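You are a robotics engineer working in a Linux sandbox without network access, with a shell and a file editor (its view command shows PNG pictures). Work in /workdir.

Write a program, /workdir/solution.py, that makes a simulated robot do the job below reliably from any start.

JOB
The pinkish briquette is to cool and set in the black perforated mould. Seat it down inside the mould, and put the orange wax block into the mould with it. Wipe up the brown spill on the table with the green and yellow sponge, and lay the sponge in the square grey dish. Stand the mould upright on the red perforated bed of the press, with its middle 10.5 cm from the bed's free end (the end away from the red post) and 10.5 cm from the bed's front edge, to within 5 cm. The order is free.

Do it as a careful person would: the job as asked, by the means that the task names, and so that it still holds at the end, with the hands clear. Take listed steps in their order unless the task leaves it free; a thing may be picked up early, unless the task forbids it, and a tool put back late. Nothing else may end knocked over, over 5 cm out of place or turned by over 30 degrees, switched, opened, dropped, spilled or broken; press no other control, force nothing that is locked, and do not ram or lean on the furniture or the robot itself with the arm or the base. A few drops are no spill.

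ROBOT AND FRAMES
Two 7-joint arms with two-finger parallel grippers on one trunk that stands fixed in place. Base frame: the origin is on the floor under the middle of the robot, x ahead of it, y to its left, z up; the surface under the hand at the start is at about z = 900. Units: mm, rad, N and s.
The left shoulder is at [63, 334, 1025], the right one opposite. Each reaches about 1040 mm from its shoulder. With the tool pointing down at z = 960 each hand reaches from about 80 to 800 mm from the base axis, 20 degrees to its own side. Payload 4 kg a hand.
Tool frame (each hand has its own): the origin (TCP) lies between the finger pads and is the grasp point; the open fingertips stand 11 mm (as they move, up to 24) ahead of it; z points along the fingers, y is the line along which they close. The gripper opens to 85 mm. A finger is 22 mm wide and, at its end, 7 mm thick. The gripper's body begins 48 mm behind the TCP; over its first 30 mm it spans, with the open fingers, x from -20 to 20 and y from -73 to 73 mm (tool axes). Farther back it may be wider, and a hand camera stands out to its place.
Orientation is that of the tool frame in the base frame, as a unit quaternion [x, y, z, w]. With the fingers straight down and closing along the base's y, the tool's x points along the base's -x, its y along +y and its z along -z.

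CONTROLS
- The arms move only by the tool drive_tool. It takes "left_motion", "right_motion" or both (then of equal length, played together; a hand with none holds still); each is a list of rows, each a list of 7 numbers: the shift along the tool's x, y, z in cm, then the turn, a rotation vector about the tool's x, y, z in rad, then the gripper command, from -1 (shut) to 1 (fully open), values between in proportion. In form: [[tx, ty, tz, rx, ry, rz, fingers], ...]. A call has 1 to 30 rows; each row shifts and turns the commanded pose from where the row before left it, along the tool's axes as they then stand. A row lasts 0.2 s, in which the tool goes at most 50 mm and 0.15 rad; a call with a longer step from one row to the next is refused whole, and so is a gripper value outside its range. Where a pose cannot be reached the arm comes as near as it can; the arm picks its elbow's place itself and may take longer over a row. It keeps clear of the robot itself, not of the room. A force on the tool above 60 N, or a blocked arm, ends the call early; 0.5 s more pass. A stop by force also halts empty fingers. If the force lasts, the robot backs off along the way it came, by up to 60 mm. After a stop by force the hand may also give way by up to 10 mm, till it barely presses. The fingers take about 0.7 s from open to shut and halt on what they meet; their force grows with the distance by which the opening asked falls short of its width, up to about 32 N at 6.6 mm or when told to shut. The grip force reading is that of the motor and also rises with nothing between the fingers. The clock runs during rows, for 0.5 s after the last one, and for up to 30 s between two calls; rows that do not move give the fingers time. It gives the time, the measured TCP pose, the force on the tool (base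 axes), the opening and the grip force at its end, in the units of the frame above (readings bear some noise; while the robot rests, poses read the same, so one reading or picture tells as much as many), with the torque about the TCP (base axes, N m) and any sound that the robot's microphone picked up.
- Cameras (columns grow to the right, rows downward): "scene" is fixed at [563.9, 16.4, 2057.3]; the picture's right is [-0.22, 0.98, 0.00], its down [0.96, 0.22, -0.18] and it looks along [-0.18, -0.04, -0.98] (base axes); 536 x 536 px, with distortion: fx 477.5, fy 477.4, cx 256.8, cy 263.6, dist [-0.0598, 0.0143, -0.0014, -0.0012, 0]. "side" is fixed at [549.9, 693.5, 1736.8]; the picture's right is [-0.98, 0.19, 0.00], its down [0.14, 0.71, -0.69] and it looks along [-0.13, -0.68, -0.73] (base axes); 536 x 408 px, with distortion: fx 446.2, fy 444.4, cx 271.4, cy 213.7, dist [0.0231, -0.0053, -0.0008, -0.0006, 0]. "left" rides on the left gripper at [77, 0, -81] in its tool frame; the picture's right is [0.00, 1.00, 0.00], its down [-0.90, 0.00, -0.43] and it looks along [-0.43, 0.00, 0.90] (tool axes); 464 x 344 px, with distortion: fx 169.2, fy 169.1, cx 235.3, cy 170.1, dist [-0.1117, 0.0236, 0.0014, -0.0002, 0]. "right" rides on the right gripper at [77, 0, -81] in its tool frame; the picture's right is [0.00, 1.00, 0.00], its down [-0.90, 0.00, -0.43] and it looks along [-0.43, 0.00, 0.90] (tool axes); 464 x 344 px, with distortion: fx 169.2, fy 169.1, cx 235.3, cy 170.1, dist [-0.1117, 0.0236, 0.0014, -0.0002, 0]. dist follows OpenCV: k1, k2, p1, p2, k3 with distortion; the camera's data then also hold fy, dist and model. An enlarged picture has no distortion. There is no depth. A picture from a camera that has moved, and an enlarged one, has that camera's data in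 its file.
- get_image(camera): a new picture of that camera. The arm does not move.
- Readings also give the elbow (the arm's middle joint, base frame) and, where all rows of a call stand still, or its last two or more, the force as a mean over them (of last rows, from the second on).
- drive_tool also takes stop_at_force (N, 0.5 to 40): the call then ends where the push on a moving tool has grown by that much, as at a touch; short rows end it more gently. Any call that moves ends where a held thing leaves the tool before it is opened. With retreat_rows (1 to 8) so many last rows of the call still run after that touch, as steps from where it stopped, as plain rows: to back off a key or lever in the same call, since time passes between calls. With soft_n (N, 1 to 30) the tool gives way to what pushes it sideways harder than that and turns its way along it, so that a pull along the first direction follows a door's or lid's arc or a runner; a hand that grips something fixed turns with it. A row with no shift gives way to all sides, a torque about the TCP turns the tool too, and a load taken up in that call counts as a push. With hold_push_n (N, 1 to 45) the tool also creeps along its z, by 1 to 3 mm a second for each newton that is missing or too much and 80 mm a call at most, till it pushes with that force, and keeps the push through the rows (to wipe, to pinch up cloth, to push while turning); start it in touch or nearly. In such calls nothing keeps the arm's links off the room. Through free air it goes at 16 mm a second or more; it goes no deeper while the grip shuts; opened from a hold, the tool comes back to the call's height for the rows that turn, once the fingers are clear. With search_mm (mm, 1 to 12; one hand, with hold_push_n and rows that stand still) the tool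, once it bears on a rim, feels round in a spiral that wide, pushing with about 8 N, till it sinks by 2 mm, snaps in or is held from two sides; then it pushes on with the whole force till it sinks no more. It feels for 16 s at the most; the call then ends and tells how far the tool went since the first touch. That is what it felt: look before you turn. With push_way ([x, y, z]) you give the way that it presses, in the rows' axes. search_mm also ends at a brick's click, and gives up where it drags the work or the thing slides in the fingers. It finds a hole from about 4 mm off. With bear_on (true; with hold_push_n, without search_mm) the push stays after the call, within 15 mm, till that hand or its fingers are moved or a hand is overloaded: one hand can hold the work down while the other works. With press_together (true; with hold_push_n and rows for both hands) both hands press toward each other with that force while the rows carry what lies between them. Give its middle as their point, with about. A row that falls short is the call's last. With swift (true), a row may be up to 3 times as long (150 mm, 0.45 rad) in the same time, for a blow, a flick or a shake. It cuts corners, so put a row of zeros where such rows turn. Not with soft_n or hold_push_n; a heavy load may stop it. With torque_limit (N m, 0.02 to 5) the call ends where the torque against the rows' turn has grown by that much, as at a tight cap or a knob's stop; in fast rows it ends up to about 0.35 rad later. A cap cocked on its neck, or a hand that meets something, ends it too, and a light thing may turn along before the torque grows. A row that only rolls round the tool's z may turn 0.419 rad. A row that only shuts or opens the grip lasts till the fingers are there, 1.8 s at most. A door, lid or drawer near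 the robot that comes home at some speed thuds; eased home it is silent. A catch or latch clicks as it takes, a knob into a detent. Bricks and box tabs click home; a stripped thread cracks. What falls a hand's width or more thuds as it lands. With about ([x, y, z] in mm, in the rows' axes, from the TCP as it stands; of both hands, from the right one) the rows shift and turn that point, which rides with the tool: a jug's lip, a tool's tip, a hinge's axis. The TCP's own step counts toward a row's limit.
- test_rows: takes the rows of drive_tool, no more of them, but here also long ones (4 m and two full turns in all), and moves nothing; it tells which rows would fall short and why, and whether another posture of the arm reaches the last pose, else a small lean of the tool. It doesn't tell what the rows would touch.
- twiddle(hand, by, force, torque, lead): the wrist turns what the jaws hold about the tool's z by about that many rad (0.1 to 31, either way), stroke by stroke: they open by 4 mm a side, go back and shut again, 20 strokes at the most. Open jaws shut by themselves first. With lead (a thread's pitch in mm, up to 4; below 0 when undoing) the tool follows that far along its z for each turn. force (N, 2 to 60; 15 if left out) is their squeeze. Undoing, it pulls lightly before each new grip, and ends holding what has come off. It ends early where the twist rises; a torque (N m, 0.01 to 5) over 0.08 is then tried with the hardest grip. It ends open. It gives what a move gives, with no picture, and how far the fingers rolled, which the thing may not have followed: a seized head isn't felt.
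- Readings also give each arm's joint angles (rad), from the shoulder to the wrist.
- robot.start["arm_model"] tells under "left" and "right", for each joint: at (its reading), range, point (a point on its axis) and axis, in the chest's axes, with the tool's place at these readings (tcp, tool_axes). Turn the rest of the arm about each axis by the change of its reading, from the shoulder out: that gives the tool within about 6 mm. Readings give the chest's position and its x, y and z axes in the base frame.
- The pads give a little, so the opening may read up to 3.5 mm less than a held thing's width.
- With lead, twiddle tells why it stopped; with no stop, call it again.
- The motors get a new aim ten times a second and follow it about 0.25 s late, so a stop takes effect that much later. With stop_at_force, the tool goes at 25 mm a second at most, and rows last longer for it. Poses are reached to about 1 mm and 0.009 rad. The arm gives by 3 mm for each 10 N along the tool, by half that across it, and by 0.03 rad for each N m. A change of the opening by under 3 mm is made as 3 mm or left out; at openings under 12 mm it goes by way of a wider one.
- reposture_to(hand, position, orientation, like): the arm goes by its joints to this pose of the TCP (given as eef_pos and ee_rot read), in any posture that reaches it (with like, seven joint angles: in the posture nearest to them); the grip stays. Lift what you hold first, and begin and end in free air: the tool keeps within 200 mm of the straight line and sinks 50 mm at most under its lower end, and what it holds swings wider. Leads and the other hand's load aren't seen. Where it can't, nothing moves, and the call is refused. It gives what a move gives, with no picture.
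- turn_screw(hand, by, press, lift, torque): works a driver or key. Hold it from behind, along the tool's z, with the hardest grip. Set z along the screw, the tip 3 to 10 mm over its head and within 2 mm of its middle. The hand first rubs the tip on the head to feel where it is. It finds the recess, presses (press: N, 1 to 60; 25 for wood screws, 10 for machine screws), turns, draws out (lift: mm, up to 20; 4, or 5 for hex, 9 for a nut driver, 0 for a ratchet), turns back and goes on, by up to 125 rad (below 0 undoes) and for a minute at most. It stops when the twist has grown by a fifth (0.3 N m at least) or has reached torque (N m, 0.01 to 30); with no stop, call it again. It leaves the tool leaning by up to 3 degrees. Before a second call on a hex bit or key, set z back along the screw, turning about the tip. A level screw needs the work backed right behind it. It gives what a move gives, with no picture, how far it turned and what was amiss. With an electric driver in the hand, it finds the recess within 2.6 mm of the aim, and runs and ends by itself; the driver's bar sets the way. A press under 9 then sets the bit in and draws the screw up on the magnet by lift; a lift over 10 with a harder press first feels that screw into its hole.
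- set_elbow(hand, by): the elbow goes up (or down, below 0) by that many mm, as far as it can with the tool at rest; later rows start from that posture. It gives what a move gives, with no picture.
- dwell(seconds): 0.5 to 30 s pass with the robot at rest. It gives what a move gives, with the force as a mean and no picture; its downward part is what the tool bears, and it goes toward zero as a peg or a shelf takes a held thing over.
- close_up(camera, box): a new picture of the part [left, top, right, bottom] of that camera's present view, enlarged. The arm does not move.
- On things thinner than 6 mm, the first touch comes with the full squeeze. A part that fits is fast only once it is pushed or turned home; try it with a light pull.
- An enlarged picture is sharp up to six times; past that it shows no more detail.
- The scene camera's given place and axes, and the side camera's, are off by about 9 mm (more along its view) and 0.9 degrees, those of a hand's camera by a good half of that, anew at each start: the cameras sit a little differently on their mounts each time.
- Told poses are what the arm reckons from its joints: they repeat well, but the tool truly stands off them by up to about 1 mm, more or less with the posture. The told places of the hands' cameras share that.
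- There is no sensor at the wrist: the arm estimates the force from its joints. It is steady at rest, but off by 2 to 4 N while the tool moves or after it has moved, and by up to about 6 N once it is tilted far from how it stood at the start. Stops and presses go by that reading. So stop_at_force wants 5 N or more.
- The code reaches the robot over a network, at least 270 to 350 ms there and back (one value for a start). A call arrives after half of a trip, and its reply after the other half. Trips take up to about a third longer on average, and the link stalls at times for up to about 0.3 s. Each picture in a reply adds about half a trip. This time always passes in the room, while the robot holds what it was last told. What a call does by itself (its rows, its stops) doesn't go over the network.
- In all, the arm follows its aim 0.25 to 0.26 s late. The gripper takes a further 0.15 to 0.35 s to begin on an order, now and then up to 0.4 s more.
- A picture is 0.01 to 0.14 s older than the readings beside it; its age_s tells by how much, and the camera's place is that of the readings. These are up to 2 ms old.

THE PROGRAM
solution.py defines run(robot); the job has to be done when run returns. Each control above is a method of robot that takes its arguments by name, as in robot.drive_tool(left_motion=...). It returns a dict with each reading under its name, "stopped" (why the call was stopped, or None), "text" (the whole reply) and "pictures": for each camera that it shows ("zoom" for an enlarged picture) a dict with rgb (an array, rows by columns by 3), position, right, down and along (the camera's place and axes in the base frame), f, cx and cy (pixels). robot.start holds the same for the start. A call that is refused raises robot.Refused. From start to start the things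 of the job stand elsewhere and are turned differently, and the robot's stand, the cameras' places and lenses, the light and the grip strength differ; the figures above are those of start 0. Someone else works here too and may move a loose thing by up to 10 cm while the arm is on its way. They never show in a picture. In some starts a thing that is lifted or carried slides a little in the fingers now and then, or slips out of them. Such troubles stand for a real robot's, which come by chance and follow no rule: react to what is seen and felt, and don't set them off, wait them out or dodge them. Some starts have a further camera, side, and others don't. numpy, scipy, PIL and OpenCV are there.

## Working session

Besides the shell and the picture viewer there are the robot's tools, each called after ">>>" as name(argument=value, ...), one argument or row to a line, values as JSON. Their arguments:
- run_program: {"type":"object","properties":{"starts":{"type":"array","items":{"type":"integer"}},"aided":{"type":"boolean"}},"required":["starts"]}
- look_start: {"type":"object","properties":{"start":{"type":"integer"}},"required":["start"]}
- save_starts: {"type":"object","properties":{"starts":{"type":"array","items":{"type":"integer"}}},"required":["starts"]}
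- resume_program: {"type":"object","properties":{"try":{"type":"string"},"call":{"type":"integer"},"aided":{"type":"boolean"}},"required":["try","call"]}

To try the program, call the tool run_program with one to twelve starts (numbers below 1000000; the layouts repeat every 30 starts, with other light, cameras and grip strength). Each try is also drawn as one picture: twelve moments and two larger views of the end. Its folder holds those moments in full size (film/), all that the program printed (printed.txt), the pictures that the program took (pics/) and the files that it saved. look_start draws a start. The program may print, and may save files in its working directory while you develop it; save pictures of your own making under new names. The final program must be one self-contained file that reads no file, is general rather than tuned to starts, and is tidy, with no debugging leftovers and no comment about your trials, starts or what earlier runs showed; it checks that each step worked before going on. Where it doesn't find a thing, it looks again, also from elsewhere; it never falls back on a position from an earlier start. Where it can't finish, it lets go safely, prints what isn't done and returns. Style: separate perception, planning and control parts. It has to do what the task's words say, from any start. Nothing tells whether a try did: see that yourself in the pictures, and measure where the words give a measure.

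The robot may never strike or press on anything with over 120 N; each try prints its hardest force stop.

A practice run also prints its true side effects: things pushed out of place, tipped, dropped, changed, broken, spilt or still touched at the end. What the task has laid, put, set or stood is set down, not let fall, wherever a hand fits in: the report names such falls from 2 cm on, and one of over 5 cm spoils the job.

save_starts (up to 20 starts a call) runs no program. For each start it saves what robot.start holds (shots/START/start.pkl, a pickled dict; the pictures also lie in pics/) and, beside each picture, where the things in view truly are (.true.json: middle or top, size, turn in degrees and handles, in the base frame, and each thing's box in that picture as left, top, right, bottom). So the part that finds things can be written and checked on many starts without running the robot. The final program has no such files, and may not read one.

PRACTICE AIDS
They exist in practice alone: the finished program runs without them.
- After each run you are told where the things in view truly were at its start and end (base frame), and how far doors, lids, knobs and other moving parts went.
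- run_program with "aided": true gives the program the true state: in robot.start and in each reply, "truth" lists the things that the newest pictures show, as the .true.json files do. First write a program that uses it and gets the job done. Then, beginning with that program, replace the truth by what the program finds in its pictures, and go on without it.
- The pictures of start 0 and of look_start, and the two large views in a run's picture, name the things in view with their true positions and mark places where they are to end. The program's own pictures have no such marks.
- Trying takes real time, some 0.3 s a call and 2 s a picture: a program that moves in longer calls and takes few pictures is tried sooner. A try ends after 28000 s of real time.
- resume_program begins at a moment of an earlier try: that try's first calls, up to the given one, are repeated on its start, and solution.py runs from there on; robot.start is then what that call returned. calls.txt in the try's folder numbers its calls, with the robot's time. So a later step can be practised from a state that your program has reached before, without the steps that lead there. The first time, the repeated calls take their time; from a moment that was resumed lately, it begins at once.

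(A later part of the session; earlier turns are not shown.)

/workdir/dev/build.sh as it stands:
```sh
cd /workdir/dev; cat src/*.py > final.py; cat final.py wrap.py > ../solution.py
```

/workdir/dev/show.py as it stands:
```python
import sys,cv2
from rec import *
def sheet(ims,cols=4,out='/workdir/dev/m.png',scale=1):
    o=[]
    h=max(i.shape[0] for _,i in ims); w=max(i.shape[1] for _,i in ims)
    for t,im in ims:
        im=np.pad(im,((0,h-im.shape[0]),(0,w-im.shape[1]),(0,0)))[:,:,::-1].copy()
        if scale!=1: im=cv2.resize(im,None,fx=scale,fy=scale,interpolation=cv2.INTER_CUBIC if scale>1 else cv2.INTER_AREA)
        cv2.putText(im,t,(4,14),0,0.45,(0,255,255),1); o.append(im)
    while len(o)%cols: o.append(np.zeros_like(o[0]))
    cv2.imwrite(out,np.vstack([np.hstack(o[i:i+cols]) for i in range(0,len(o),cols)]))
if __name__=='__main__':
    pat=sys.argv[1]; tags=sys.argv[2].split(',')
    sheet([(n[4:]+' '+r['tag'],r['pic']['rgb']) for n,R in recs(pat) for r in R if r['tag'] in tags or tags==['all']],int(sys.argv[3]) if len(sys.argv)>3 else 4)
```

View /workdir/runs/028_start136/film.png

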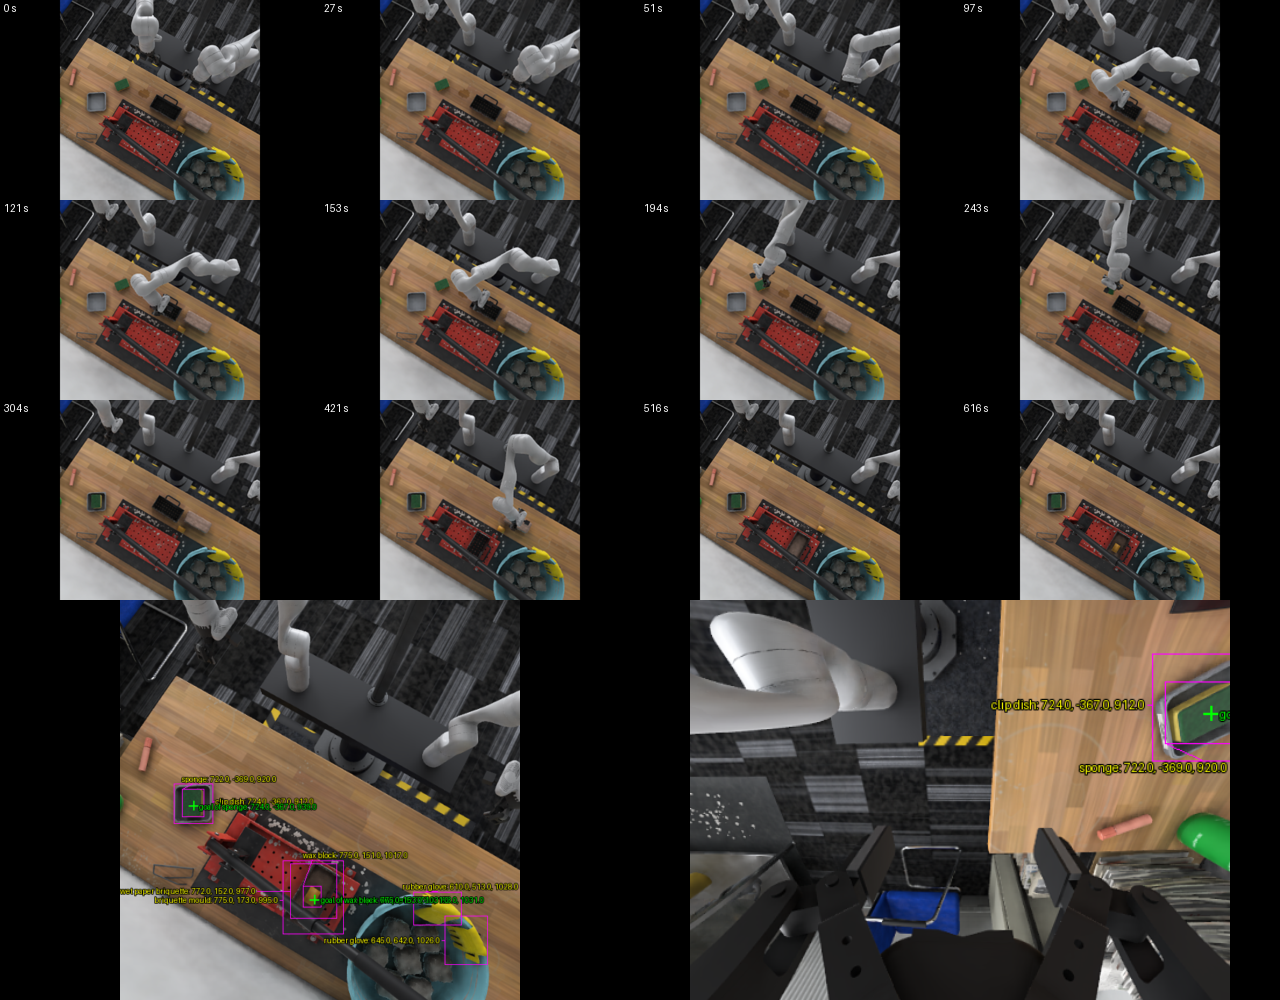

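```bash
cd /workdir; ls runs/028_start136 runs/028_start136/pics | head -40; sed -n 20,110p runs/028_start136/calls.txt | cut -c1-220
```

```text
runs/028_start136:
calls.txt
film
film.png
pics
printed.txt
solution.py

runs/028_start136/pics:
000_left.json
000_left.png
000_right.json
000_right.png
000_scene.json
000_scene.png
000_side.json
000_side.png
001_right.json
001_right.png
005_right.json
005_right.png
008_right.json
008_right.png
012_right.json
012_right.png
016_right.json
016_right.png
019_right.json
019_right.png
022_left.json
022_left.png
026_left.json
026_left.png
030_left.json
030_left.png
034_left.json
034_left.png
038_left.json
038_left.png
041_left.json
20 35.6 s drive_tool
21 36.0 s get_image
22 38.8 s drive_tool
23 40.0 s drive_tool
24 40.4 s get_image
25 44.4 s drive_tool
26 45.6 s drive_tool
27 46.0 s get_image
28 49.8 s drive_tool
29 51.0 s drive_tool
30 51.4 s get_image
31 53.4 s drive_tool
32 54.6 s drive_tool
33 55.0 s get_image
34 58.5 s drive_tool
35 71.5 s drive_tool
36 73.3 s drive_tool
37 75.3 s drive_tool
38 77.3 s drive_tool
39 77.6 s get_image
40 80.1 s drive_tool
41 81.1 s drive_tool
42 82.2 s drive_tool
43 83.2 s drive_tool
44 84.3 s drive_tool
45 85.4 s drive_tool
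46 86.7 s drive_tool
47 88.0 s drive_tool
48 89.7 s drive_tool
49 91.5 s drive_tool
50 92.8 s drive_tool
51 94.2 s drive_tool
52 94.6 s get_image
53 97.2 s drive_tool
54 98.2 s drive_tool
55 99.3 s drive_tool
56 100.4 s drive_tool
57 101.4 s drive_tool
58 102.7 s drive_tool
59 103.7 s drive_tool
60 105.0 s drive_tool
61 107.1 s drive_tool
62 108.9 s drive_tool
63 110.1 s drive_tool
64 111.5 s drive_tool
65 111.9 s get_image
66 114.7 s drive_tool
67 115.8 s drive_tool
68 116.9 s drive_tool
69 118.0 s drive_tool
70 119.1 s drive_tool
71 120.1 s drive_tool
72 121.5 s drive_tool
73 122.7 s drive_tool
74 124.4 s drive_tool
75 126.3 s drive_tool
76 127.7 s drive_tool
77 128.8 s drive_tool
78 130.0 s drive_tool
79 132.0 s drive_tool
80 132.3 s get_image
81 134.7 s drive_tool
82 136.5 s drive_tool
83 137.7 s drive_tool
84 138.7 s drive_tool
85 139.8 s drive_tool
86 140.8 s drive_tool
87 141.9 s drive_tool
88 143.2 s drive_tool
89 145.0 s drive_tool
90 146.8 s drive_tool
91 148.1 s drive_tool
92 149.4 s drive_tool
93 149.8 s get_image
94 152.3 s drive_tool
95 153.4 s drive_tool
96 154.5 s drive_tool
97 155.7 s drive_tool
98 156.7 s drive_tool
99 157.7 s drive_tool
100 158.8 s drive_tool
101 160.0 s drive_tool
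102 161.7 s drive_tool
103 163.5 s drive_tool
104 164.5 s drive_tool
105 170.6 s drive_tool
106 172.1 s drive_tool
107 173.7 s drive_tool
108 182.5 s reposture_to
109 183.6 s drive_tool
110 187.0 s drive_tool
```

```bash
cd /workdir; cp -r dev/src dev/src_bak2; sh dev/build.sh; wc -l solution.py
```

```text
1440 solution.py
```

>>> run_program(
  starts=[136],
  aided=true,
)

```text
start 136: the program ran to its end; ended at 608 s after 328 calls; force stops 0; side effects: none; picture: runs/029_start136/film.png
truly, at the start (base frame, mm): wet paper briquette middle [490.0, 320.0, 928.0], turned 0.0 degrees; briquette mould middle [500.0, 80.0, 950.0], turned 0.0 degrees; wax block middle [590.0, 250.0, 911.0], turned -90.0 degrees; sponge middle [527.0, -274.0, 916.0]; clip dish middle [724.0, -367.0, 912.0], turned -57.0 degrees; press loading bed top [780.0, 155.0, 945.0], turned -90.0 degrees; briquette press lever middle [780.0, 90.0, 1324.0], turned to -0.0 degrees (shut 0.0, open 38.0); briquette press ram middle [780.0, -95.0, 1092.0], slid to 0.0 (shut -2.0, open 50.0)
truly, at the end (base frame, mm): wet paper briquette middle [774.0, 152.0, 977.0], turned -91.0 degrees; briquette mould middle [776.0, 172.0, 995.0], turned -91.0 degrees; wax block middle [776.0, 152.0, 1017.0], turned 179.0 degrees; sponge middle [725.0, -367.0, 920.0]; clip dish middle [724.0, -367.0, 912.0], turned -57.0 degrees; rubber glove middle [610.0, 513.0, 1028.0], its own corners [[647.0, 567.0, 973.0], [655.0, 469.0, 973.0], [585.0, 480.0, 952.0], [574.0, 558.0, 975.0]], 35% lying open; rubber glove middle [645.0, 642.0, 1026.0], its own corners [[646.0, 695.0, 979.0], [590.0, 617.0, 981.0], [645.0, 589.0, 959.0], [692.0, 654.0, 942.0]], 32% lying open
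truly, parts that move: briquette press lever turns from 0 (shut) to 38 (open) degrees: -0 at the start, -0 to -0 on the way, -0 at the end; briquette press ram slides from -2 (shut) to 50 (open) mm: 0 at the start, 0 to 0 on the way, 0 at the end; wipes tub lid turns from 0 (shut) to 120 (open) degrees: -0 at the start, -0 to -0 on the way, -0 at the end
Setback in 'stand the mould': the left hand fell short of its aim
Setback in 'stand the mould': the left hand fell short of its aim
Setback in 'stand the mould': the left hand fell short of its aim
Setback in 'stand the mould': the left hand fell short of its aim
Setback in 'stand the mould': the left hand fell short of its aim
Setback in 'wipe the spill': the sponge is loose in the jaws
```

```bash
cd /workdir; grep -vE 'refine' runs/029_start136/log.txt | sed -n '25,150p' | cut -c1-230
```

```text
   #22 t=39 l rows 9  p [ 380.   225.1 1150.6] h -30 F [1.2, 1.1, 0.3] open 85.1 0.0 q [0.3 0.1 0.  1.4 0.  1.7 0.2] 
   #23 t=40 l rows 2  p [ 379.9  224.8 1149.6] h -30 F [1.0, 1.1, 0.5] open 85.1 0.0 q [0.3 0.1 0.  1.4 0.  1.7 0.2] 
   #24 picture left rec 8
   #25 t=44 l rows 15  p [ 349.3  285.  1170.5] h 80 F [1.8, 0.5, -0.5] open 85.1 0.0 q [ 0.3 -0.  -0.1  1.5  0.3  1.7 -1.8] 
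   #26 t=46 l rows 2  p [ 349.7  284.8 1170.1] h 80 F [1.9, 0.8, -0.7] open 85.1 0.0 q [ 0.3 -0.  -0.1  1.5  0.3  1.7 -1.8] 
   #27 picture left rec 9
   #28 t=49 l rows 10  p [ 399.4  225.  1180. ] h 20 F [1.8, 0.0, -0.2] open 85.1 0.0 q [ 0.6 -0.2 -0.3  2.   0.8  1.2 -1.5] 
   #29 t=51 l rows 2  p [ 399.4  225.3 1180. ] h 20 F [1.7, 0.0, -0.4] open 85.1 0.1 q [ 0.6 -0.2 -0.3  2.   0.8  1.2 -1.5] 
   #30 picture left rec 10
   #31 t=53 l rows 5  p [ 420.8  190.1 1180.1] h -10 F [-0.1, 1.7, -0.2] open 85.1 0.1 q [ 1.2 -0.2  0.5  1.7  0.4  1.2 -0.6] 
   #32 t=54 l rows 2  p [ 420.8  190.3 1179.9] h -10 F [-0.2, 1.6, -0.3] open 85.1 0.0 q [ 1.2 -0.2  0.5  1.7  0.4  1.2 -0.6] 
   #33 picture left rec 11
   #34 t=58 l rows 12  p [ 279.4  449.9 1201. ] h -90 F [1.1, 0.3, -0.5] open 85.1 0.1 q [ 1.4 -0.7  0.8  1.5  0.5  2.   1.1] 
mount [-3.5  2.1  6.  -0.   0.1  0.3]
SURVEY bed press bed [777.2  35.3 922.5] yaw 89.6 ERR [-1.2  4.3  0. ] -0.4 tilt None goal [776.8 171.8 945. ] tub 5396
SURVEY mould [520.4  80.5 950. ] yaw 90.3 ERR [ 0.5 -0.4  0. ] 0.3 tilt 0
SURVEY briquette [490.3 320.7 928.5] yaw 89.9 ERR [ 0.7 -0.3  0.5] -0.1 tilt 0
SURVEY None
SURVEY sponge [ 528.4 -275.4  916.5] yaw 143.2 ERR [-2.   0.3  0.5] 0.1 tilt None
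SURVEY dish [ 731.1 -375.5  912.5] yaw 32.7 ERR [11.   1.4  0.5] -0.3 tilt 0
> inspect_press 
< inspect_press  stand_the_mould
> stand_the_mould 
> take mould
> hover mould
> find mould
> examine mould
   #35 t=73 l rows 25  p [ 507.8   56.  1105.6] h 90 F [1.0, 1.0, 0.5] open 85.1 0.1 q [ 0.9  0.8  0.7  0.6 -0.1  2.  -2. ] 
   #36 t=74 l rows 1  p [ 507.8   55.6 1110.1] h 90 F [2.1, 1.0, -1.7] open 85.1 0.2 q [ 0.9  0.8  0.7  0.6 -0.1  2.  -2. ] 
   #37 t=75 l rows 1  p [ 517.1   55.4 1111. ] h 90 F [1.3, 1.1, -0.1] open 85.1 0.0 q [ 0.9  0.8  0.6  0.5 -0.1  2.1 -2. ] 
   #38 t=76 l rows 1  p [ 519.9   56.1 1110.1] h 90 F [0.9, 0.1, 0.3] open 85.1 0.1 q [ 0.9  0.8  0.6  0.5 -0.   2.  -2. ] 
   #39 t=78 l rows 2  p [ 519.5   56.  1110.6] h 90 F [0.8, 0.2, 0.3] open 85.1 0.0 q [ 0.9  0.8  0.6  0.5 -0.   2.  -2. ] 
   #40 picture left rec 12
< examine mould mould [521.   80.8 950. ] yaw 89.8 ERR [ 0.8 -1.   0. ] -0.2 tilt 0
< find mould mould [521.   80.8 950. ] yaw 89.8 ERR [ 0.8 -1.   0. ] -0.2 tilt 0
   #41 t=80 l rows 2  p [ 519.5   56.  1110.5] h 90 F [0.8, 0.2, 0.4] open 40.3 0.0 q [ 0.9  0.8  0.6  0.5 -0.   2.  -2. ] 
   #42 t=81 l rows 2  p [ 523.9   58.7 1110.5] h 90 F [0.7, 0.0, 0.1] open 40.3 0.1 q [ 0.9  0.8  0.6  0.5 -0.   2.1 -2. ] 
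   >> left hand out of reach, approached as far as the arm can: row 1 (row 1: joint 6 at its end (1 is at the shoulder); short by 22.0 mm and 0.035 rad)
   #43 t=82 l rows 2 {'stop_at_force': 12.0} p [ 527.5   61.9 1110.6] h 90 F [0.0, 0.3, 0.1] open 40.3 0.2 q [ 0.8  0.8  0.6  0.5 -0.   2.1 -2. ] 
   >> left hand out of reach, approached as far as the arm can: row 1 (row 1: joint 6 at its end (1 is at the shoulder); short by 20.0 mm and 0.035 rad)
   #44 t=84 l rows 2 {'stop_at_force': 12.0} p [ 531.1   64.1 1108.9] h 90 F [0.0, 0.0, 0.4] open 40.3 0.1 q [ 0.8  0.8  0.6  0.5 -0.   2.1 -2. ] 
   >> left hand out of reach, approached as far as the arm can: row 1 (row 1: joint 6 at its end (1 is at the shoulder); short by 18.0 mm and 0.035 rad)
   #45 t=85 l rows 2  p [ 533.8   66.1 1108.5] h 90 F [1.1, -0.8, 0.7] open 40.3 0.0 q [ 0.8  0.8  0.6  0.5 -0.   2.1 -2. ] 
   >> left hand out of reach, approached as far as the arm can: row 1 (row 1: joint 6 at its end (1 is at the shoulder); short by 17.0 mm and 0.035 rad)
   #46 t=86 l rows 1 {'stop_at_force': 12.0} p [ 536.9   69.1 1108.1] h 89 F [1.3, -1.2, 0.9] open 40.3 0.0 q [ 0.8  0.8  0.6  0.5  0.   2.  -2. ] 
   >> left hand out of reach, approached as far as the arm can: row 1 (row 1: joint 6 at its end (1 is at the shoulder); short by 32.0 mm and 0.07 rad)
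   #47 t=87 l rows 1 {'stop_at_force': 12.0} p [ 546.4   72.9 1110.2] h 89 F [1.2, -0.2, -0.5] open 40.3 0.2 q [ 0.8  0.8  0.4  0.5  0.2  2.  -2. ] 
   >> left hand out of reach, approached as far as the arm can: row 1 (row 1: joint 6 at its end (1 is at the shoulder); short by 23.0 mm and 0.07 rad)
PRINT Setback in 'stand the mould': the left hand fell short of its aim
> recover 
   #48 t=88 l rows 2  p [ 546.3   73.  1110.3] h 89 F [1.2, -0.2, -0.6] open 40.3 0.1 q [ 0.8  0.8  0.4  0.5  0.2  2.  -2. ] 
   #49 t=90 l rows 2  p [ 546.3   73.  1110.2] h 89 F [1.2, -0.1, -0.6] open 60.5 0.0 q [ 0.8  0.8  0.4  0.5  0.2  2.  -2. ] 
   #50 t=92 l rows 2  p [ 546.3   72.9 1110.2] h 89 F [1.3, 0.0, -0.6] open 85.1 0.1 q [ 0.8  0.8  0.4  0.5  0.2  2.  -2. ] 
> inspect_press 
< inspect_press  stand_the_mould
> stand_the_mould 
> take mould
> hover mould
> find mould
> examine mould
   #51 t=93 l rows 1  p [ 527.8   60.8 1110.4] h 89 F [3.8, 1.1, 0.0] open 85.1 0.1 q [ 0.8  0.8  0.5  0.5  0.   2.  -2. ] 
   >> left hand out of reach, approached as far as the arm can: row 1 (row 1: joint 6 at its end (1 is at the shoulder); short by 9.0 mm and 0.017 rad)
   #52 t=94 l rows 1 {'stop_at_force': 12.0} p [ 522.7   57.1 1111.3] h 90 F [3.2, 0.9, -0.2] open 85.1 0.0 q [ 0.8  0.8  0.4  0.5  0.1  2.  -2. ] 
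   #53 t=95 l rows 2  p [ 522.8   57.3 1111.4] h 90 F [3.2, 0.8, -0.3] open 85.1 0.1 q [ 0.8  0.8  0.4  0.5  0.1  2.  -2. ] 
   #54 picture left rec 13
< examine mould mould [521.1  81.4 950. ] yaw 89.9 ERR [ 1.4 -1.1  0. ] -0.1 tilt 0
< find mould mould [521.1  81.4 950. ] yaw 89.9 ERR [ 1.4 -1.1  0. ] -0.1 tilt 0
   #55 t=98 l rows 2  p [ 522.8   57.3 1111.4] h 90 F [3.3, 1.0, -0.2] open 40.0 0.1 q [ 0.8  0.8  0.4  0.5  0.1  2.  -2. ] 
   #56 t=99 l rows 2  p [ 526.7   60.4 1111.5] h 90 F [2.3, 0.0, -0.4] open 40.0 0.1 q [ 0.8  0.8  0.4  0.5  0.1  2.1 -2. ] 
   >> left hand out of reach, approached as far as the arm can: row 1 (row 1: joint 6 at its end (1 is at the shoulder); short by 20.0 mm and 0.035 rad)
   #57 t=100 l rows 2 {'stop_at_force': 12.0} p [ 530.    62.4 1111. ] h 89 F [2.3, -0.1, -1.0] open 40.0 0.1 q [ 0.8  0.8  0.6  0.5  0.   2.  -2. ] 
   >> left hand out of reach, approached as far as the arm can: row 1 (row 1: joint 6 at its end (1 is at the shoulder); short by 19.0 mm and 0.035 rad)
   #58 t=101 l rows 2 {'stop_at_force': 12.0} p [ 533.    65.2 1109.3] h 89 F [1.9, 0.1, -0.4] open 40.0 0.2 q [ 0.8  0.8  0.6  0.5  0.   2.1 -2. ] 
   >> left hand out of reach, approached as far as the arm can: row 1 (row 1: joint 6 at its end (1 is at the shoulder); short by 17.0 mm and 0.035 rad)
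   #59 t=102 l rows 1  p [ 536.6   68.6 1108.6] h 89 F [1.0, -0.2, 0.0] open 40.0 0.1 q [ 0.8  0.8  0.6  0.5  0.   2.  -2. ] 
   >> left hand out of reach, approached as far as the arm can: row 1 (row 1: joint 6 at its end (1 is at the shoulder); short by 34.0 mm and 0.07 rad)
   #60 t=104 l rows 1 {'stop_at_force': 12.0} p [ 545.5   74.  1109.8] h 89 F [2.8, -0.1, -0.3] open 40.0 0.0 q [ 0.9  0.9  0.8  0.5 -0.1  2.  -1.9] 
   >> left hand out of reach, approached as far as the arm can: row 1 (row 1: joint 6 at its end (1 is at the shoulder); short by 23.0 mm and 0.07 rad)
   #61 t=105 l rows 1 {'stop_at_force': 12.0} p [ 547.8   75.5 1109.8] h 89 F [3.5, -0.1, 0.0] open 40.0 0.1 q [ 0.8  0.9  0.6  0.5 -0.   2.1 -1.9] 
   >> left hand out of reach, approached as far as the arm can: row 1 (row 1: joint 6 at its end (1 is at the shoulder); short by 21.0 mm and 0.07 rad)
PRINT Setback in 'stand the mould': the left hand fell short of its aim
> recover 
   #62 t=106 l rows 2  p [ 547.9   75.6 1109.7] h 89 F [3.2, -0.2, 0.0] open 40.0 0.0 q [ 0.8  0.9  0.6  0.5 -0.   2.1 -1.9] 
   #63 t=108 l rows 2  p [ 547.8   75.5 1109.8] h 89 F [3.3, -0.5, -0.1] open 59.9 0.0 q [ 0.8  0.9  0.6  0.5 -0.   2.1 -1.9] 
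   #64 t=110 l rows 2  p [ 547.8   75.5 1109.7] h 89 F [3.5, -0.5, -0.1] open 85.1 0.1 q [ 0.8  0.9  0.6  0.5 -0.   2.1 -1.9] 
> inspect_press 
< inspect_press  stand_the_mould
> stand_the_mould 
> take mould
> hover mould
> find mould
> examine mould
   #65 t=111 l rows 1  p [ 520.4   56.9 1109.3] h 90 F [2.0, 0.2, -0.1] open 85.1 0.1 q [ 0.9  0.8  0.5  0.5  0.   2.  -2. ] 
   #66 t=113 l rows 2  p [ 520.6   57.4 1109. ] h 90 F [2.0, 0.3, 0.0] open 85.1 0.0 q [ 0.9  0.8  0.5  0.5  0.   2.  -2. ] 
   #67 picture left rec 14
< examine mould mould [520.9  81.1 950. ] yaw 89.8 ERR [ 1.1 -0.9  0. ] -0.2 tilt 0
< find mould mould [520.9  81.1 950. ] yaw 89.8 ERR [ 1.1 -0.9  0. ] -0.2 tilt 0
   #68 t=116 l rows 2  p [ 520.6   57.3 1109.1] h 90 F [2.0, 0.6, -0.5] open 40.0 0.0 q [ 0.9  0.8  0.5  0.5  0.   2.  -2. ] 
   #69 t=117 l rows 2  p [ 521.7   56.9 1111.3] h 90 F [1.5, 0.7, -0.6] open 40.0 0.2 q [ 0.8  0.8  0.5  0.5  0.1  2.1 -2. ] 
   >> left hand out of reach, approached as far as the arm can: row 1 (row 1: joint 6 at its end (1 is at the shoulder); short by 25.0 mm and 0.052 rad)
   #70 t=118 l rows 2 {'stop_at_force': 12.0} p [ 527.3   60.4 1111.1] h 90 F [0.8, 1.2, -0.5] open 40.0 0.2 q [ 0.8  0.8  0.5  0.5  0.1  2.1 -2. ] 
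   >> left hand out of reach, approached as far as the arm can: row 1 (row 1: joint 6 at its end (1 is at the shoulder); short by 20.0 mm and 0.035 rad)
   #71 t=119 l rows 2 {'stop_at_force': 12.0} p [ 529.9   63.5 1109.5] h 90 F [1.3, 1.8, -0.2] open 40.0 0.1 q [ 0.8  0.8  0.6  0.5  0.   2.1 -2. ] 
   >> left hand out of reach, approached as far as the arm can: row 1 (row 1: joint 6 at its end (1 is at the shoulder); short by 19.0 mm and 0.035 rad)
   #72 t=120 l rows 2  p [ 533.3   65.3 1108.7] h 90 F [0.8, 1.2, -1.2] open 40.0 0.0 q [ 0.8  0.8  0.6  0.5  0.   2.  -2. ] 
   >> left hand out of reach, approached as far as the arm can: row 1 (row 1: joint 6 at its end (1 is at the shoulder); short by 17.0 mm and 0.035 rad)
   #73 t=121 l rows 1 {'stop_at_force': 12.0} p [ 536.2   68.3 1108.6] h 90 F [-0.2, 1.1, -0.8] open 40.0 0.1 q [ 0.8  0.9  0.6  0.5  0.   2.1 -2. ] 
   >> left hand out of reach, approached as far as the arm can: row 1 (row 1: joint 6 at its end (1 is at the shoulder); short by 33.0 mm and 0.07 rad)
   #74 t=122 l rows 1 {'stop_at_force': 12.0} p [ 539.7   70.6 1107.9] h 89 F [0.8, -0.4, -0.7] open 40.0 0.0 q [ 0.8  0.9  0.6  0.5  0.   2.1 -1.9] 
   >> left hand out of reach, approached as far as the arm can: row 1 (row 1: joint 6 at its end (1 is at the shoulder); short by 30.0 mm and 0.052 rad)
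PRINT Setback in 'stand the mould': the left hand fell short of its aim
> recover 
   #75 t=123 l rows 2  p [ 539.6   70.5 1107.9] h 89 F [1.2, -0.5, -0.9] open 40.0 0.2 q [ 0.8  0.9  0.6  0.5  0.   2.1 -1.9] 
   #76 t=125 l rows 2  p [ 539.6   70.5 1107.8] h 89 F [0.9, -0.7, -0.8] open 59.9 0.0 q [ 0.8  0.9  0.6  0.5  0.   2.1 -1.9] 
   #77 t=127 l rows 2  p [ 539.6   70.5 1107.8] h 89 F [1.0, -0.5, -1.0] open 84.8 0.1 q [ 0.8  0.9  0.6  0.5  0.   2.1 -1.9] 
> inspect_press 
< inspect_press  stand_the_mould
> stand_the_mould 
> take mould
> hover mould
> find mould
> examine mould
   #78 t=128 l rows 1  p [ 521.1   57.5 1109.1] h 90 F [2.6, 1.1, 0.7] open 84.8 0.1 q [ 0.9  0.8  0.6  0.5 -0.   2.  -2. ] 
   #79 t=129 l rows 2  p [ 520.9   57.  1109.5] h 90 F [2.4, 1.4, 0.7] open 84.8 0.0 q [ 0.9  0.8  0.6  0.5 -0.   2.  -2. ] 
   #80 picture left rec 15
< examine mould mould [521.2  80.8 950. ] yaw 89.8 ERR [ 0.8 -1.2  0. ] -0.2 tilt 0
```

```bash
cd /workdir; grep -n -B32 -A14 'sponge is loose' runs/029_start136/log.txt | grep -v refine | cut -c1-230
```

```text
249-   #112 picture right rec 17
250-< inspect_table  wipe_the_spill
251-> wipe_the_spill 
252-> take sponge
253-> hover sponge
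254-> find sponge
255-> examine sponge
256-   #113 t=187 r rows 5  p [ 504.5 -260.9 1080.6] h -37 F [-1.4, 1.3, -0.5] open 85.1 0.0 q [ 1.3  0.2  1.1  1.7  0.1  1.1 -0.9] 
257-   #114 t=188 r rows 1  p [ 508.9 -259.9 1080. ] h -37 F [-0.9, 0.8, 0.1] open 85.1 0.0 q [ 1.3  0.2  1.1  1.7  0.1  1.1 -0.9] 
258-   #115 t=191 r rows 1 {'stop_at_force': 12.0} p [ 508.  -261.1 1042.8] h -37 F [0.3, 1.1, 0.4] open 85.1 0.0 q [ 1.2  0.3  1.1  1.8  0.1  0.9 -0.9] 
259-   #116 t=192 r rows 2  p [ 508.1 -261.1 1043.2] h -37 F [0.2, 1.1, 0.3] open 85.1 0.0 q [ 1.2  0.3  1.1  1.8  0.1  0.9 -0.9] 
260-   #117 picture right rec 18
265-< examine sponge sponge [ 528.2 -275.9  916.5] yaw 142.9 ERR [-2.1  0.7  0.5] -0.2 tilt None
266-< find sponge sponge [ 528.2 -275.9  916.5] yaw 142.9 ERR [-2.1  0.7  0.5] -0.2 tilt None
267-   #118 t=194 r rows 2  p [ 508.1 -261.1 1043.2] h -37 F [0.3, 1.1, 0.4] open 80.4 0.0 q [ 1.2  0.3  1.1  1.8  0.1  0.9 -0.9] 
268-   #119 t=196 r rows 2  p [ 526.8 -273.5 1042.8] h -37 F [-0.2, 0.8, 0.9] open 80.4 0.0 q [ 0.9  0.4  0.9  1.6 -0.2  1.2 -0.6] 
269-   #120 t=199 r rows 2 {'stop_at_force': 12.0} p [ 527.  -275.1  978.2] h -37 F [-0.6, 1.4, 1.6] open 80.1 0.1 q [ 0.8  0.4  0.9  1.7 -0.2  1.  -0.6] 
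270-> lies_still sponge
271-   #121 t=200 r rows 2  p [ 527.  -275.   978.7] h -37 F [-0.7, 1.4, 1.6] open 80.1 0.1 q [ 0.8  0.4  0.9  1.7 -0.2  1.  -0.6] 
272-   #122 picture right rec 19
274-< lies_still sponge True
275-< hover sponge sponge [ 528.2 -275.9  916.5] yaw 142.9 ERR [-2.1  0.7  0.5] -0.2 tilt None
276-> lower 
277-   #123 t=202 r rows 1  p [ 526.8 -275.   978.6] h -37 F [-0.5, 1.5, 1.0] open 80.1 0.0 q [ 0.8  0.4  0.9  1.7 -0.2  1.  -0.6] 
278-   #124 t=205 r rows 13 {'stop_at_force': 8} p [ 526.3 -275.   929.8] h -37 F [-0.1, 1.2, 1.5] open 80.1 0.1 q [ 0.8  0.5  0.9  1.8 -0.3  0.9 -0.5] 
279-   #125 t=208 r rows 2  p [ 526.8 -274.7  932.2] h -37 F [-0.6, 1.2, 5.2] open 44.5 7.3 q [ 0.8  0.5  0.9  1.8 -0.3  0.9 -0.5] 
280-   #126 t=210 r rows 2  p [ 526.6 -274.7  954.9] h -37 F [1.3, 1.0, 0.8] open 36.4 8.1 q [ 0.8  0.5  0.9  1.7 -0.3  0.9 -0.5] 
281:PRINT Setback in 'wipe the spill': the sponge is loose in the jaws
282-> recover 
283-   #127 t=211 r rows 2  p [ 526.6 -274.7  954.9] h -37 F [1.2, 0.9, 0.8] open 44.5 5.5 q [ 0.8  0.5  0.9  1.7 -0.3  0.9 -0.5] 
284-   #128 t=212 r rows 2  p [ 526.3 -274.6  980.5] h -37 F [0.4, 1.5, 1.4] open 44.8 6.7 q [ 0.8  0.4  0.9  1.7 -0.2  1.  -0.6] 
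285-   #129 t=216 r rows 21 {'stop_at_force': 5} p [ 527.2 -274.6  933.7] h -37 F [-0.2, 2.1, 4.1] open 45.6 7.1 q [ 0.8  0.5  0.8  1.8 -0.3  0.9 -0.5] STOP stopped in row 15 (right hand): the force on the tool changed by as much 
286-> let_go 
287-   #130 t=218 r rows 2  p [ 526.3 -274.4  932.6] h -37 F [0.0, 1.5, 1.0] open 72.8 0.1 q [ 0.8  0.5  0.8  1.8 -0.3  0.9 -0.5] 
288-   #131 t=219 r rows 1  p [ 527.3 -274.8  972.1] h -37 F [0.4, 1.8, 0.2] open 72.8 0.0 q [ 0.8  0.4  0.9  1.7 -0.2  1.  -0.6] 
289-   #132 t=221 r rows 2  p [ 527.4 -274.7  972.4] h -37 F [-0.1, 1.2, 0.3] open 85.1 0.0 q [ 0.8  0.4  0.9  1.7 -0.2  1.  -0.6] 
290-   #133 t=222 r rows 3  p [ 526.9 -275.4 1079.5] h -37 F [-0.1, 1.3, -0.2] open 85.1 0.1 q [ 0.8  0.3  0.9  1.5 -0.1  1.3 -0.6] 
291-> inspect_table 
292-> spill_is_gone 
293-   #134 t=223 r rows 1  p [ 505.  -275.3 1079.9] h -37 F [0.6, 1.5, 0.0] open 85.1 0.1 q [ 0.9  0.3  0.9  1.5 -0.1  1.3 -0.6] 
294-   #135 t=225 r rows 5  p [ 472.6 -106.7 1080. ] h -0 F [-0.6, -0.3, -0.7] open 85.1 0.0 q [ 1.2  0.2  0.7  1.6  0.1  1.1 -0.5] 
295-   #136 t=226 r rows 2  p [ 472.5 -106.9 1080.2] h -0 F [-0.2, 0.6, -0.2] open 85.1 0.1 q [ 1.2  0.2  0.7  1.6  0.1  1.1 -0.5] 
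```

```bash
cd /workdir; grep -h 'SURVEY bed' runs/02[3479]*/log.txt | sed 's/.*tub//' | tr '\n' ' '; echo; grep -c 'SURVEY None' runs/02[3479]*/log.txt | grep -v ':0'; cat dev/r2.py; sed -n 1,40p dev/mb.py; ls dev
```

```text
 6671  6346  5793  7016  5147  5266  7140  6400  6602  6526  5703  6061  7065  6517  6291  7230  7336  5676  5647  6171  8742  7375  6767  5149  5076  7405  5946  5240  5340  6468  6090  8299  6009  6187  6451  6150  5396 
runs/023_start70/log.txt:1
runs/023_start76/log.txt:1
runs/024_start100/log.txt:1
runs/024_start106/log.txt:1
runs/029_start136/log.txt:1
import pickle,glob,sys,types,cv2,numpy as np
import final as F
from show import sheet
from off import truebox,tr,KEY,err,paint
np.set_printoptions(precision=1,suppress=True,linewidth=170)
def load(d):
    R,M=pickle.load(open('/workdir/runs/'+d+'/rec2.pkl','rb')); return R,dict(zip(('right','left'),M))
def runs(pat):
    for d in sorted(glob.glob('/workdir/runs/'+pat+'/rec2.pkl')): yield (d.split('/')[-2],*load(d.split('/')[-2]))
def view(C,r):
    if r['cam'] in C: return F.View(r['pic'],F.Tool(r['p'],r['R'],r['open']),*C[r['cam']])
    return F.View(r['pic'])
def panel(v,boxes=(),k=1.5):
    im=cv2.resize((255*(v.rgb/255.)**.65).astype(np.uint8),None,fx=k,fy=k,interpolation=cv2.INTER_CUBIC)
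    h=cv2.resize(v.seen,im.shape[1::-1])<.5; im[h,1]=np.minimum(im[h,1].astype(int)+25,255)
    for B,col in boxes:
        if B is not None:
            for p in F.silhouette(v,B)[1]: cv2.circle(im,tuple(np.round((p+.5)*k-.5).astype(int).tolist()),1,col,-1)
    return im
if __name__=='__main__':
    R,C=load(sys.argv[1]); ims=[]
    for i in map(int,sys.argv[2].split(',')):
        v=view(C,R[i]); ims.append(('%d %s'%(i,R[i]['tag']),panel(v,k=1.25)))
        if len(sys.argv)>3: ims.append(('',cv2.resize(paint(v),None,fx=1.25,fy=1.25)))
    sheet(ims,min(len(ims),3 if len(sys.argv)<4 else 2))
# benchmark of mould location on recorded close views
import sys,pickle,os,numpy as np
from r2 import *
from multiprocessing import Pool
def cases():
    out=[]
    for pat in ('013_*','014_*','016_*','023_*','024_*','026_*','03*_*','02[7-9]_*'):
        for name,R,C in runs(pat):
            if len(C)<2: continue
            seen=set(); bed=None
            for i,r in enumerate(R):
                for t in r['truth'] or []:
                    if 'loading' in t['name']: bed=np.array(t['top'])
                t=[t for t in r['truth'] or [] if 'mould' in t['name']]
                if t and r['tag'] in('examine:mould','lies_still:mould') and not t[0].get('tilt') and bed is not None:
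                    t=t[0]; T=F.Box(F.MOULD,np.array(t['centre'])+20*F.direction(t['yaw']),F.turn('z',t['yaw']+90))
                    full=sum(1 for u in r['truth'] if ('wet' in u['name'] or 'wax b' in u['name']) and u['centre'][2]>960)
                    key=(r['tag'],full,*np.round(r['p']/8).tolist())
                    if key in seen: continue
                    seen.add(key); out.append((name,i,r['tag'][:4],full,r,C,T.centre,T.axes,bed))
    return out
def one(c):
    name,i,tag,full,r,C,cen,ax,bedtop=c; T=F.Box(F.MOULD,cen,ax); v=[view(C,r)]
    rng=np.random.default_rng(i); g=T.moved((*rng.normal(0,2.5,2),0),(0,0,rng.normal(0,1)))
    if tag=='exam':
        bed=F.Box(F.BED,bedtop+[-2,-118.5,-22.5],F.turn('z',90)); head=F.Press(bed).head; grid=F.Grid.around(g.centre,240,3)
        on=lambda p:(p[...,0]>bedtop[0]-EDGE.get(name,480))&~bed.covers(p)
        gs=F.search(v,F.MOULD,900,grid,on)+F.search(v,F.MOULD,945,grid,lambda p:bed.covers(p)&~head.covers(p,30))+[g]
    else: gs=[g]
    res=[F.refine(v,x) for x in gs]; b,s=max(res,key=lambda x:x[1])
    e=[*T.to_local(b.centre),F.nearest_turn(b.yaw,T.yaw,360)-T.yaw]
    return name,i,tag,full,cen[2]>970,s,np.array(e)
EDGE={}
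if __name__=='__main__':
    if not os.path.exists('mb.pkl') or len(sys.argv)>1: pickle.dump(cases(),open('mb.pkl','wb'))
    cs=pickle.load(open('mb.pkl','rb'))
    with Pool(2) as p: out=p.map(one,cs,chunksize=10)
    for tag in('exam','lies'):
      for bed in(0,1):
        o=[x for x in out if x[2]==tag and x[4]==bed]; ok=[x for x in o if x[5]>1]
build.sh
cache_010_start2.pkl
cache_010_start3.pkl
cache_011_start30.pkl
cache_011_start31.pkl
cache_011_start34.pkl
cache_011_start35.pkl
cache_011_start36.pkl
cache_011_start37.pkl
cache_011_start38.pkl
cache_011_start40.pkl
cache_011_start41.pkl
cache_011_start43.pkl
cal.pkl
cal0.py
col.py
data.py
e1.py
e2.py
e3.py
e4.py
e5.py
e6.py
ed.py
final.py
fk.py
inject.py
lg.py
lib0.py
lib1.py
m.png
m0.png
m1.png
m2.png
mb.pkl
mb.py
mkinj.py
mont.py
mv.py
off.py
quiet.py
r2.py
rec.py
show.py
src
src_012
src_bak1
src_bak2
t1.py
t10.py
t11.py
t12.py
t13.py
t14.py
t15.py
t16.py
t17.py
t18.py
t2.py
t3.py
t4.py
t5.py
t6.py
t7.py
t8.py
t9.py
tab.py
wrap.py
```

```bash
cd /workdir; grep -vE 'refine' runs/029_start136/log.txt | awk '/stand_the_mould/{c++} c>=11' | sed -n '1,40p' | cut -c1-200; grep -l 'out of reach' runs/02[3479]*/log.txt | while read f; do echo $f $(grep -c 'out of reach' $f); done
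```

```text
< inspect_press  stand_the_mould
> stand_the_mould 
> take mould
> hover mould
> find mould
> examine mould
   #199 t=346 l rows 25  p [ 508.    56.1 1108.8] h 90 F [1.6, 1.2, -0.9] open 84.8 0.0 q [-2.3 -0.8 -2.4  0.6 -0.1  2.  -1.9] 
   #200 t=347 l rows 1  p [ 520.1   58.1 1109.9] h 90 F [1.7, 0.1, 0.0] open 84.8 0.0 q [-2.4 -0.8 -2.8  0.5  0.1  2.1 -2. ] 
   #201 t=348 l rows 2  p [ 520.    57.9 1109.8] h 90 F [1.7, 0.0, 0.3] open 84.8 0.1 q [-2.4 -0.8 -2.7  0.5  0.1  2.1 -2. ] 
   #202 picture left rec 29
   #203 t=350 l rows 1  p [ 518.6   71.1 1111. ] h 87 F [2.4, -0.3, -0.1] open 84.8 0.0 q [-2.3 -0.8 -2.7  0.6  0.1  2.  -1.9] 
   #204 t=352 l rows 2  p [ 518.5   70.8 1110.7] h 88 F [2.3, -0.2, -0.1] open 84.8 0.0 q [-2.3 -0.8 -2.7  0.6  0.1  2.  -1.9] 
   #205 picture left rec 30
< examine mould mould [519.   96.4 950. ] yaw 87.6 ERR [ 1.2 -1.   0. ] -0.4 tilt 0
< find mould mould [519.   96.4 950. ] yaw 87.6 ERR [ 1.2 -1.   0. ] -0.4 tilt 0
   #206 t=355 l rows 2  p [ 518.5   70.8 1110.8] h 87 F [2.3, -0.2, -0.3] open 40.0 0.1 q [-2.3 -0.8 -2.7  0.6  0.1  2.  -1.9] 
   #207 t=356 l rows 2  p [ 549.1   87.6 1109.9] h 87 F [1.8, 0.3, -1.7] open 40.0 0.1 q [-2.4 -0.9 -2.6  0.5  0.1  2.1 -1.9] 
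   >> left hand out of reach, approached as far as the arm can: row 2 (row 2: joint 6 at its end (1 is at the shoulder); short by 18.0 mm and 0.035 rad)
   #208 t=357 l rows 1 {'stop_at_force': 12.0} p [ 557.5   91.8 1112.1] h 87 F [1.1, 0.4, -1.7] open 40.0 0.1 q [-2.4 -0.9 -2.6  0.4  0.1  2.  -1.8] 
   >> left hand out of reach, approached as far as the arm can: row 1 (row 1: joint 6 at its end (1 is at the shoulder); short by 9.0 mm and 0.017 rad)
   #209 t=358 l rows 1 {'stop_at_force': 12.0} p [ 563.6   97.2 1110.3] h 87 F [1.1, -0.5, -0.5] open 40.0 0.1 q [-2.4 -0.9 -2.5  0.4  0.   2.1 -1.8] 
   #210 t=362 l rows 2 {'stop_at_force': 12.0} p [ 565.1   95.  1046.2] h 88 F [3.3, -0.1, -0.8] open 40.0 0.0 q [-2.4 -0.9 -2.6  0.6  0.1  1.9 -1.9] 
> lies_still mould
   #211 t=363 l rows 2  p [ 565.2   95.1 1046.1] h 88 F [3.4, 0.0, -0.6] open 40.0 0.2 q [-2.4 -0.9 -2.6  0.6  0.1  1.9 -1.9] 
   #212 picture left rec 31
< lies_still mould True
< hover mould mould [519.   96.4 950. ] yaw 87.6 ERR [ 1.2 -1.   0. ] -0.4 tilt 0
> lower 
   #213 t=365 l rows 1  p [ 565.6   95.3 1045. ] h 88 F [3.4, -1.2, -0.1] open 40.0 0.0 q [-2.4 -0.9 -2.6  0.7  0.1  1.9 -1.9] 
   #214 t=369 l rows 18 {'stop_at_force': 8} p [564.9  96.4 975. ] h 88 F [3.5, -0.4, -0.9] open 40.0 0.0 q [-2.3 -0.9 -2.5  0.9  0.   1.7 -1.9] 
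   #215 t=371 l rows 2  p [564.7  96.7 975.2] h 88 F [2.0, -0.6, -1.9] open 3.9 34.1 q [-2.3 -0.9 -2.5  0.8  0.   1.7 -1.9] 
   #216 t=372 l rows 2  p [564.7  96.7 975.2] h 88 F [1.8, -0.4, -1.9] open 3.9 33.8 q [-2.3 -0.9 -2.5  0.8  0.   1.7 -1.9] 
   #217 t=374 l rows 2  p [ 564.9   96.1 1000.2] h 88 F [2.6, -0.8, -9.4] open 3.9 33.8 q [-2.3 -0.9 -2.5  0.8  0.   1.7 -1.9] 
> set_down 
   #218 t=376 l rows 3  p [ 565.7   96.7 1057.3] h 88 F [2.1, -0.6, -9.9] open 3.9 33.9 q [-2.4 -0.9 -2.5  0.6  0.   1.9 -1.9] 
   #219 t=378 l rows 3  p [ 508.    96.7 1055.3] h 88 F [2.7, -1.2, -9.5] open 3.9 34.4 q [-2.2 -0.8 -2.5  0.9  0.1  1.8 -1.9] 
   #220 t=382 l rows 12  p [ 507.2  107.9 1058.1] h -0 F [1.1, -0.9, -8.9] open 3.9 34.3 q [-2.2 -0.2 -2.7  1.8  0.2  0.8 -0.7] 
   #221 t=386 l rows 13  p [ 778.   104.4 1056.4] h -0 F [1.5, 1.3, -8.9] open 3.9 34.2 q [-2.6 -0.8 -2.6  0.8 -0.3  1.1 -0.2] 
> lower 
   #222 t=387 l rows 1  p [ 778.5  106.6 1057.3] h -0 F [1.4, 0.2, -9.0] open 3.9 34.0 q [-2.6 -0.8 -2.6  0.8 -0.3  1.1 -0.2] 
runs/024_start96/log.txt 3
runs/029_start136/log.txt 33
```

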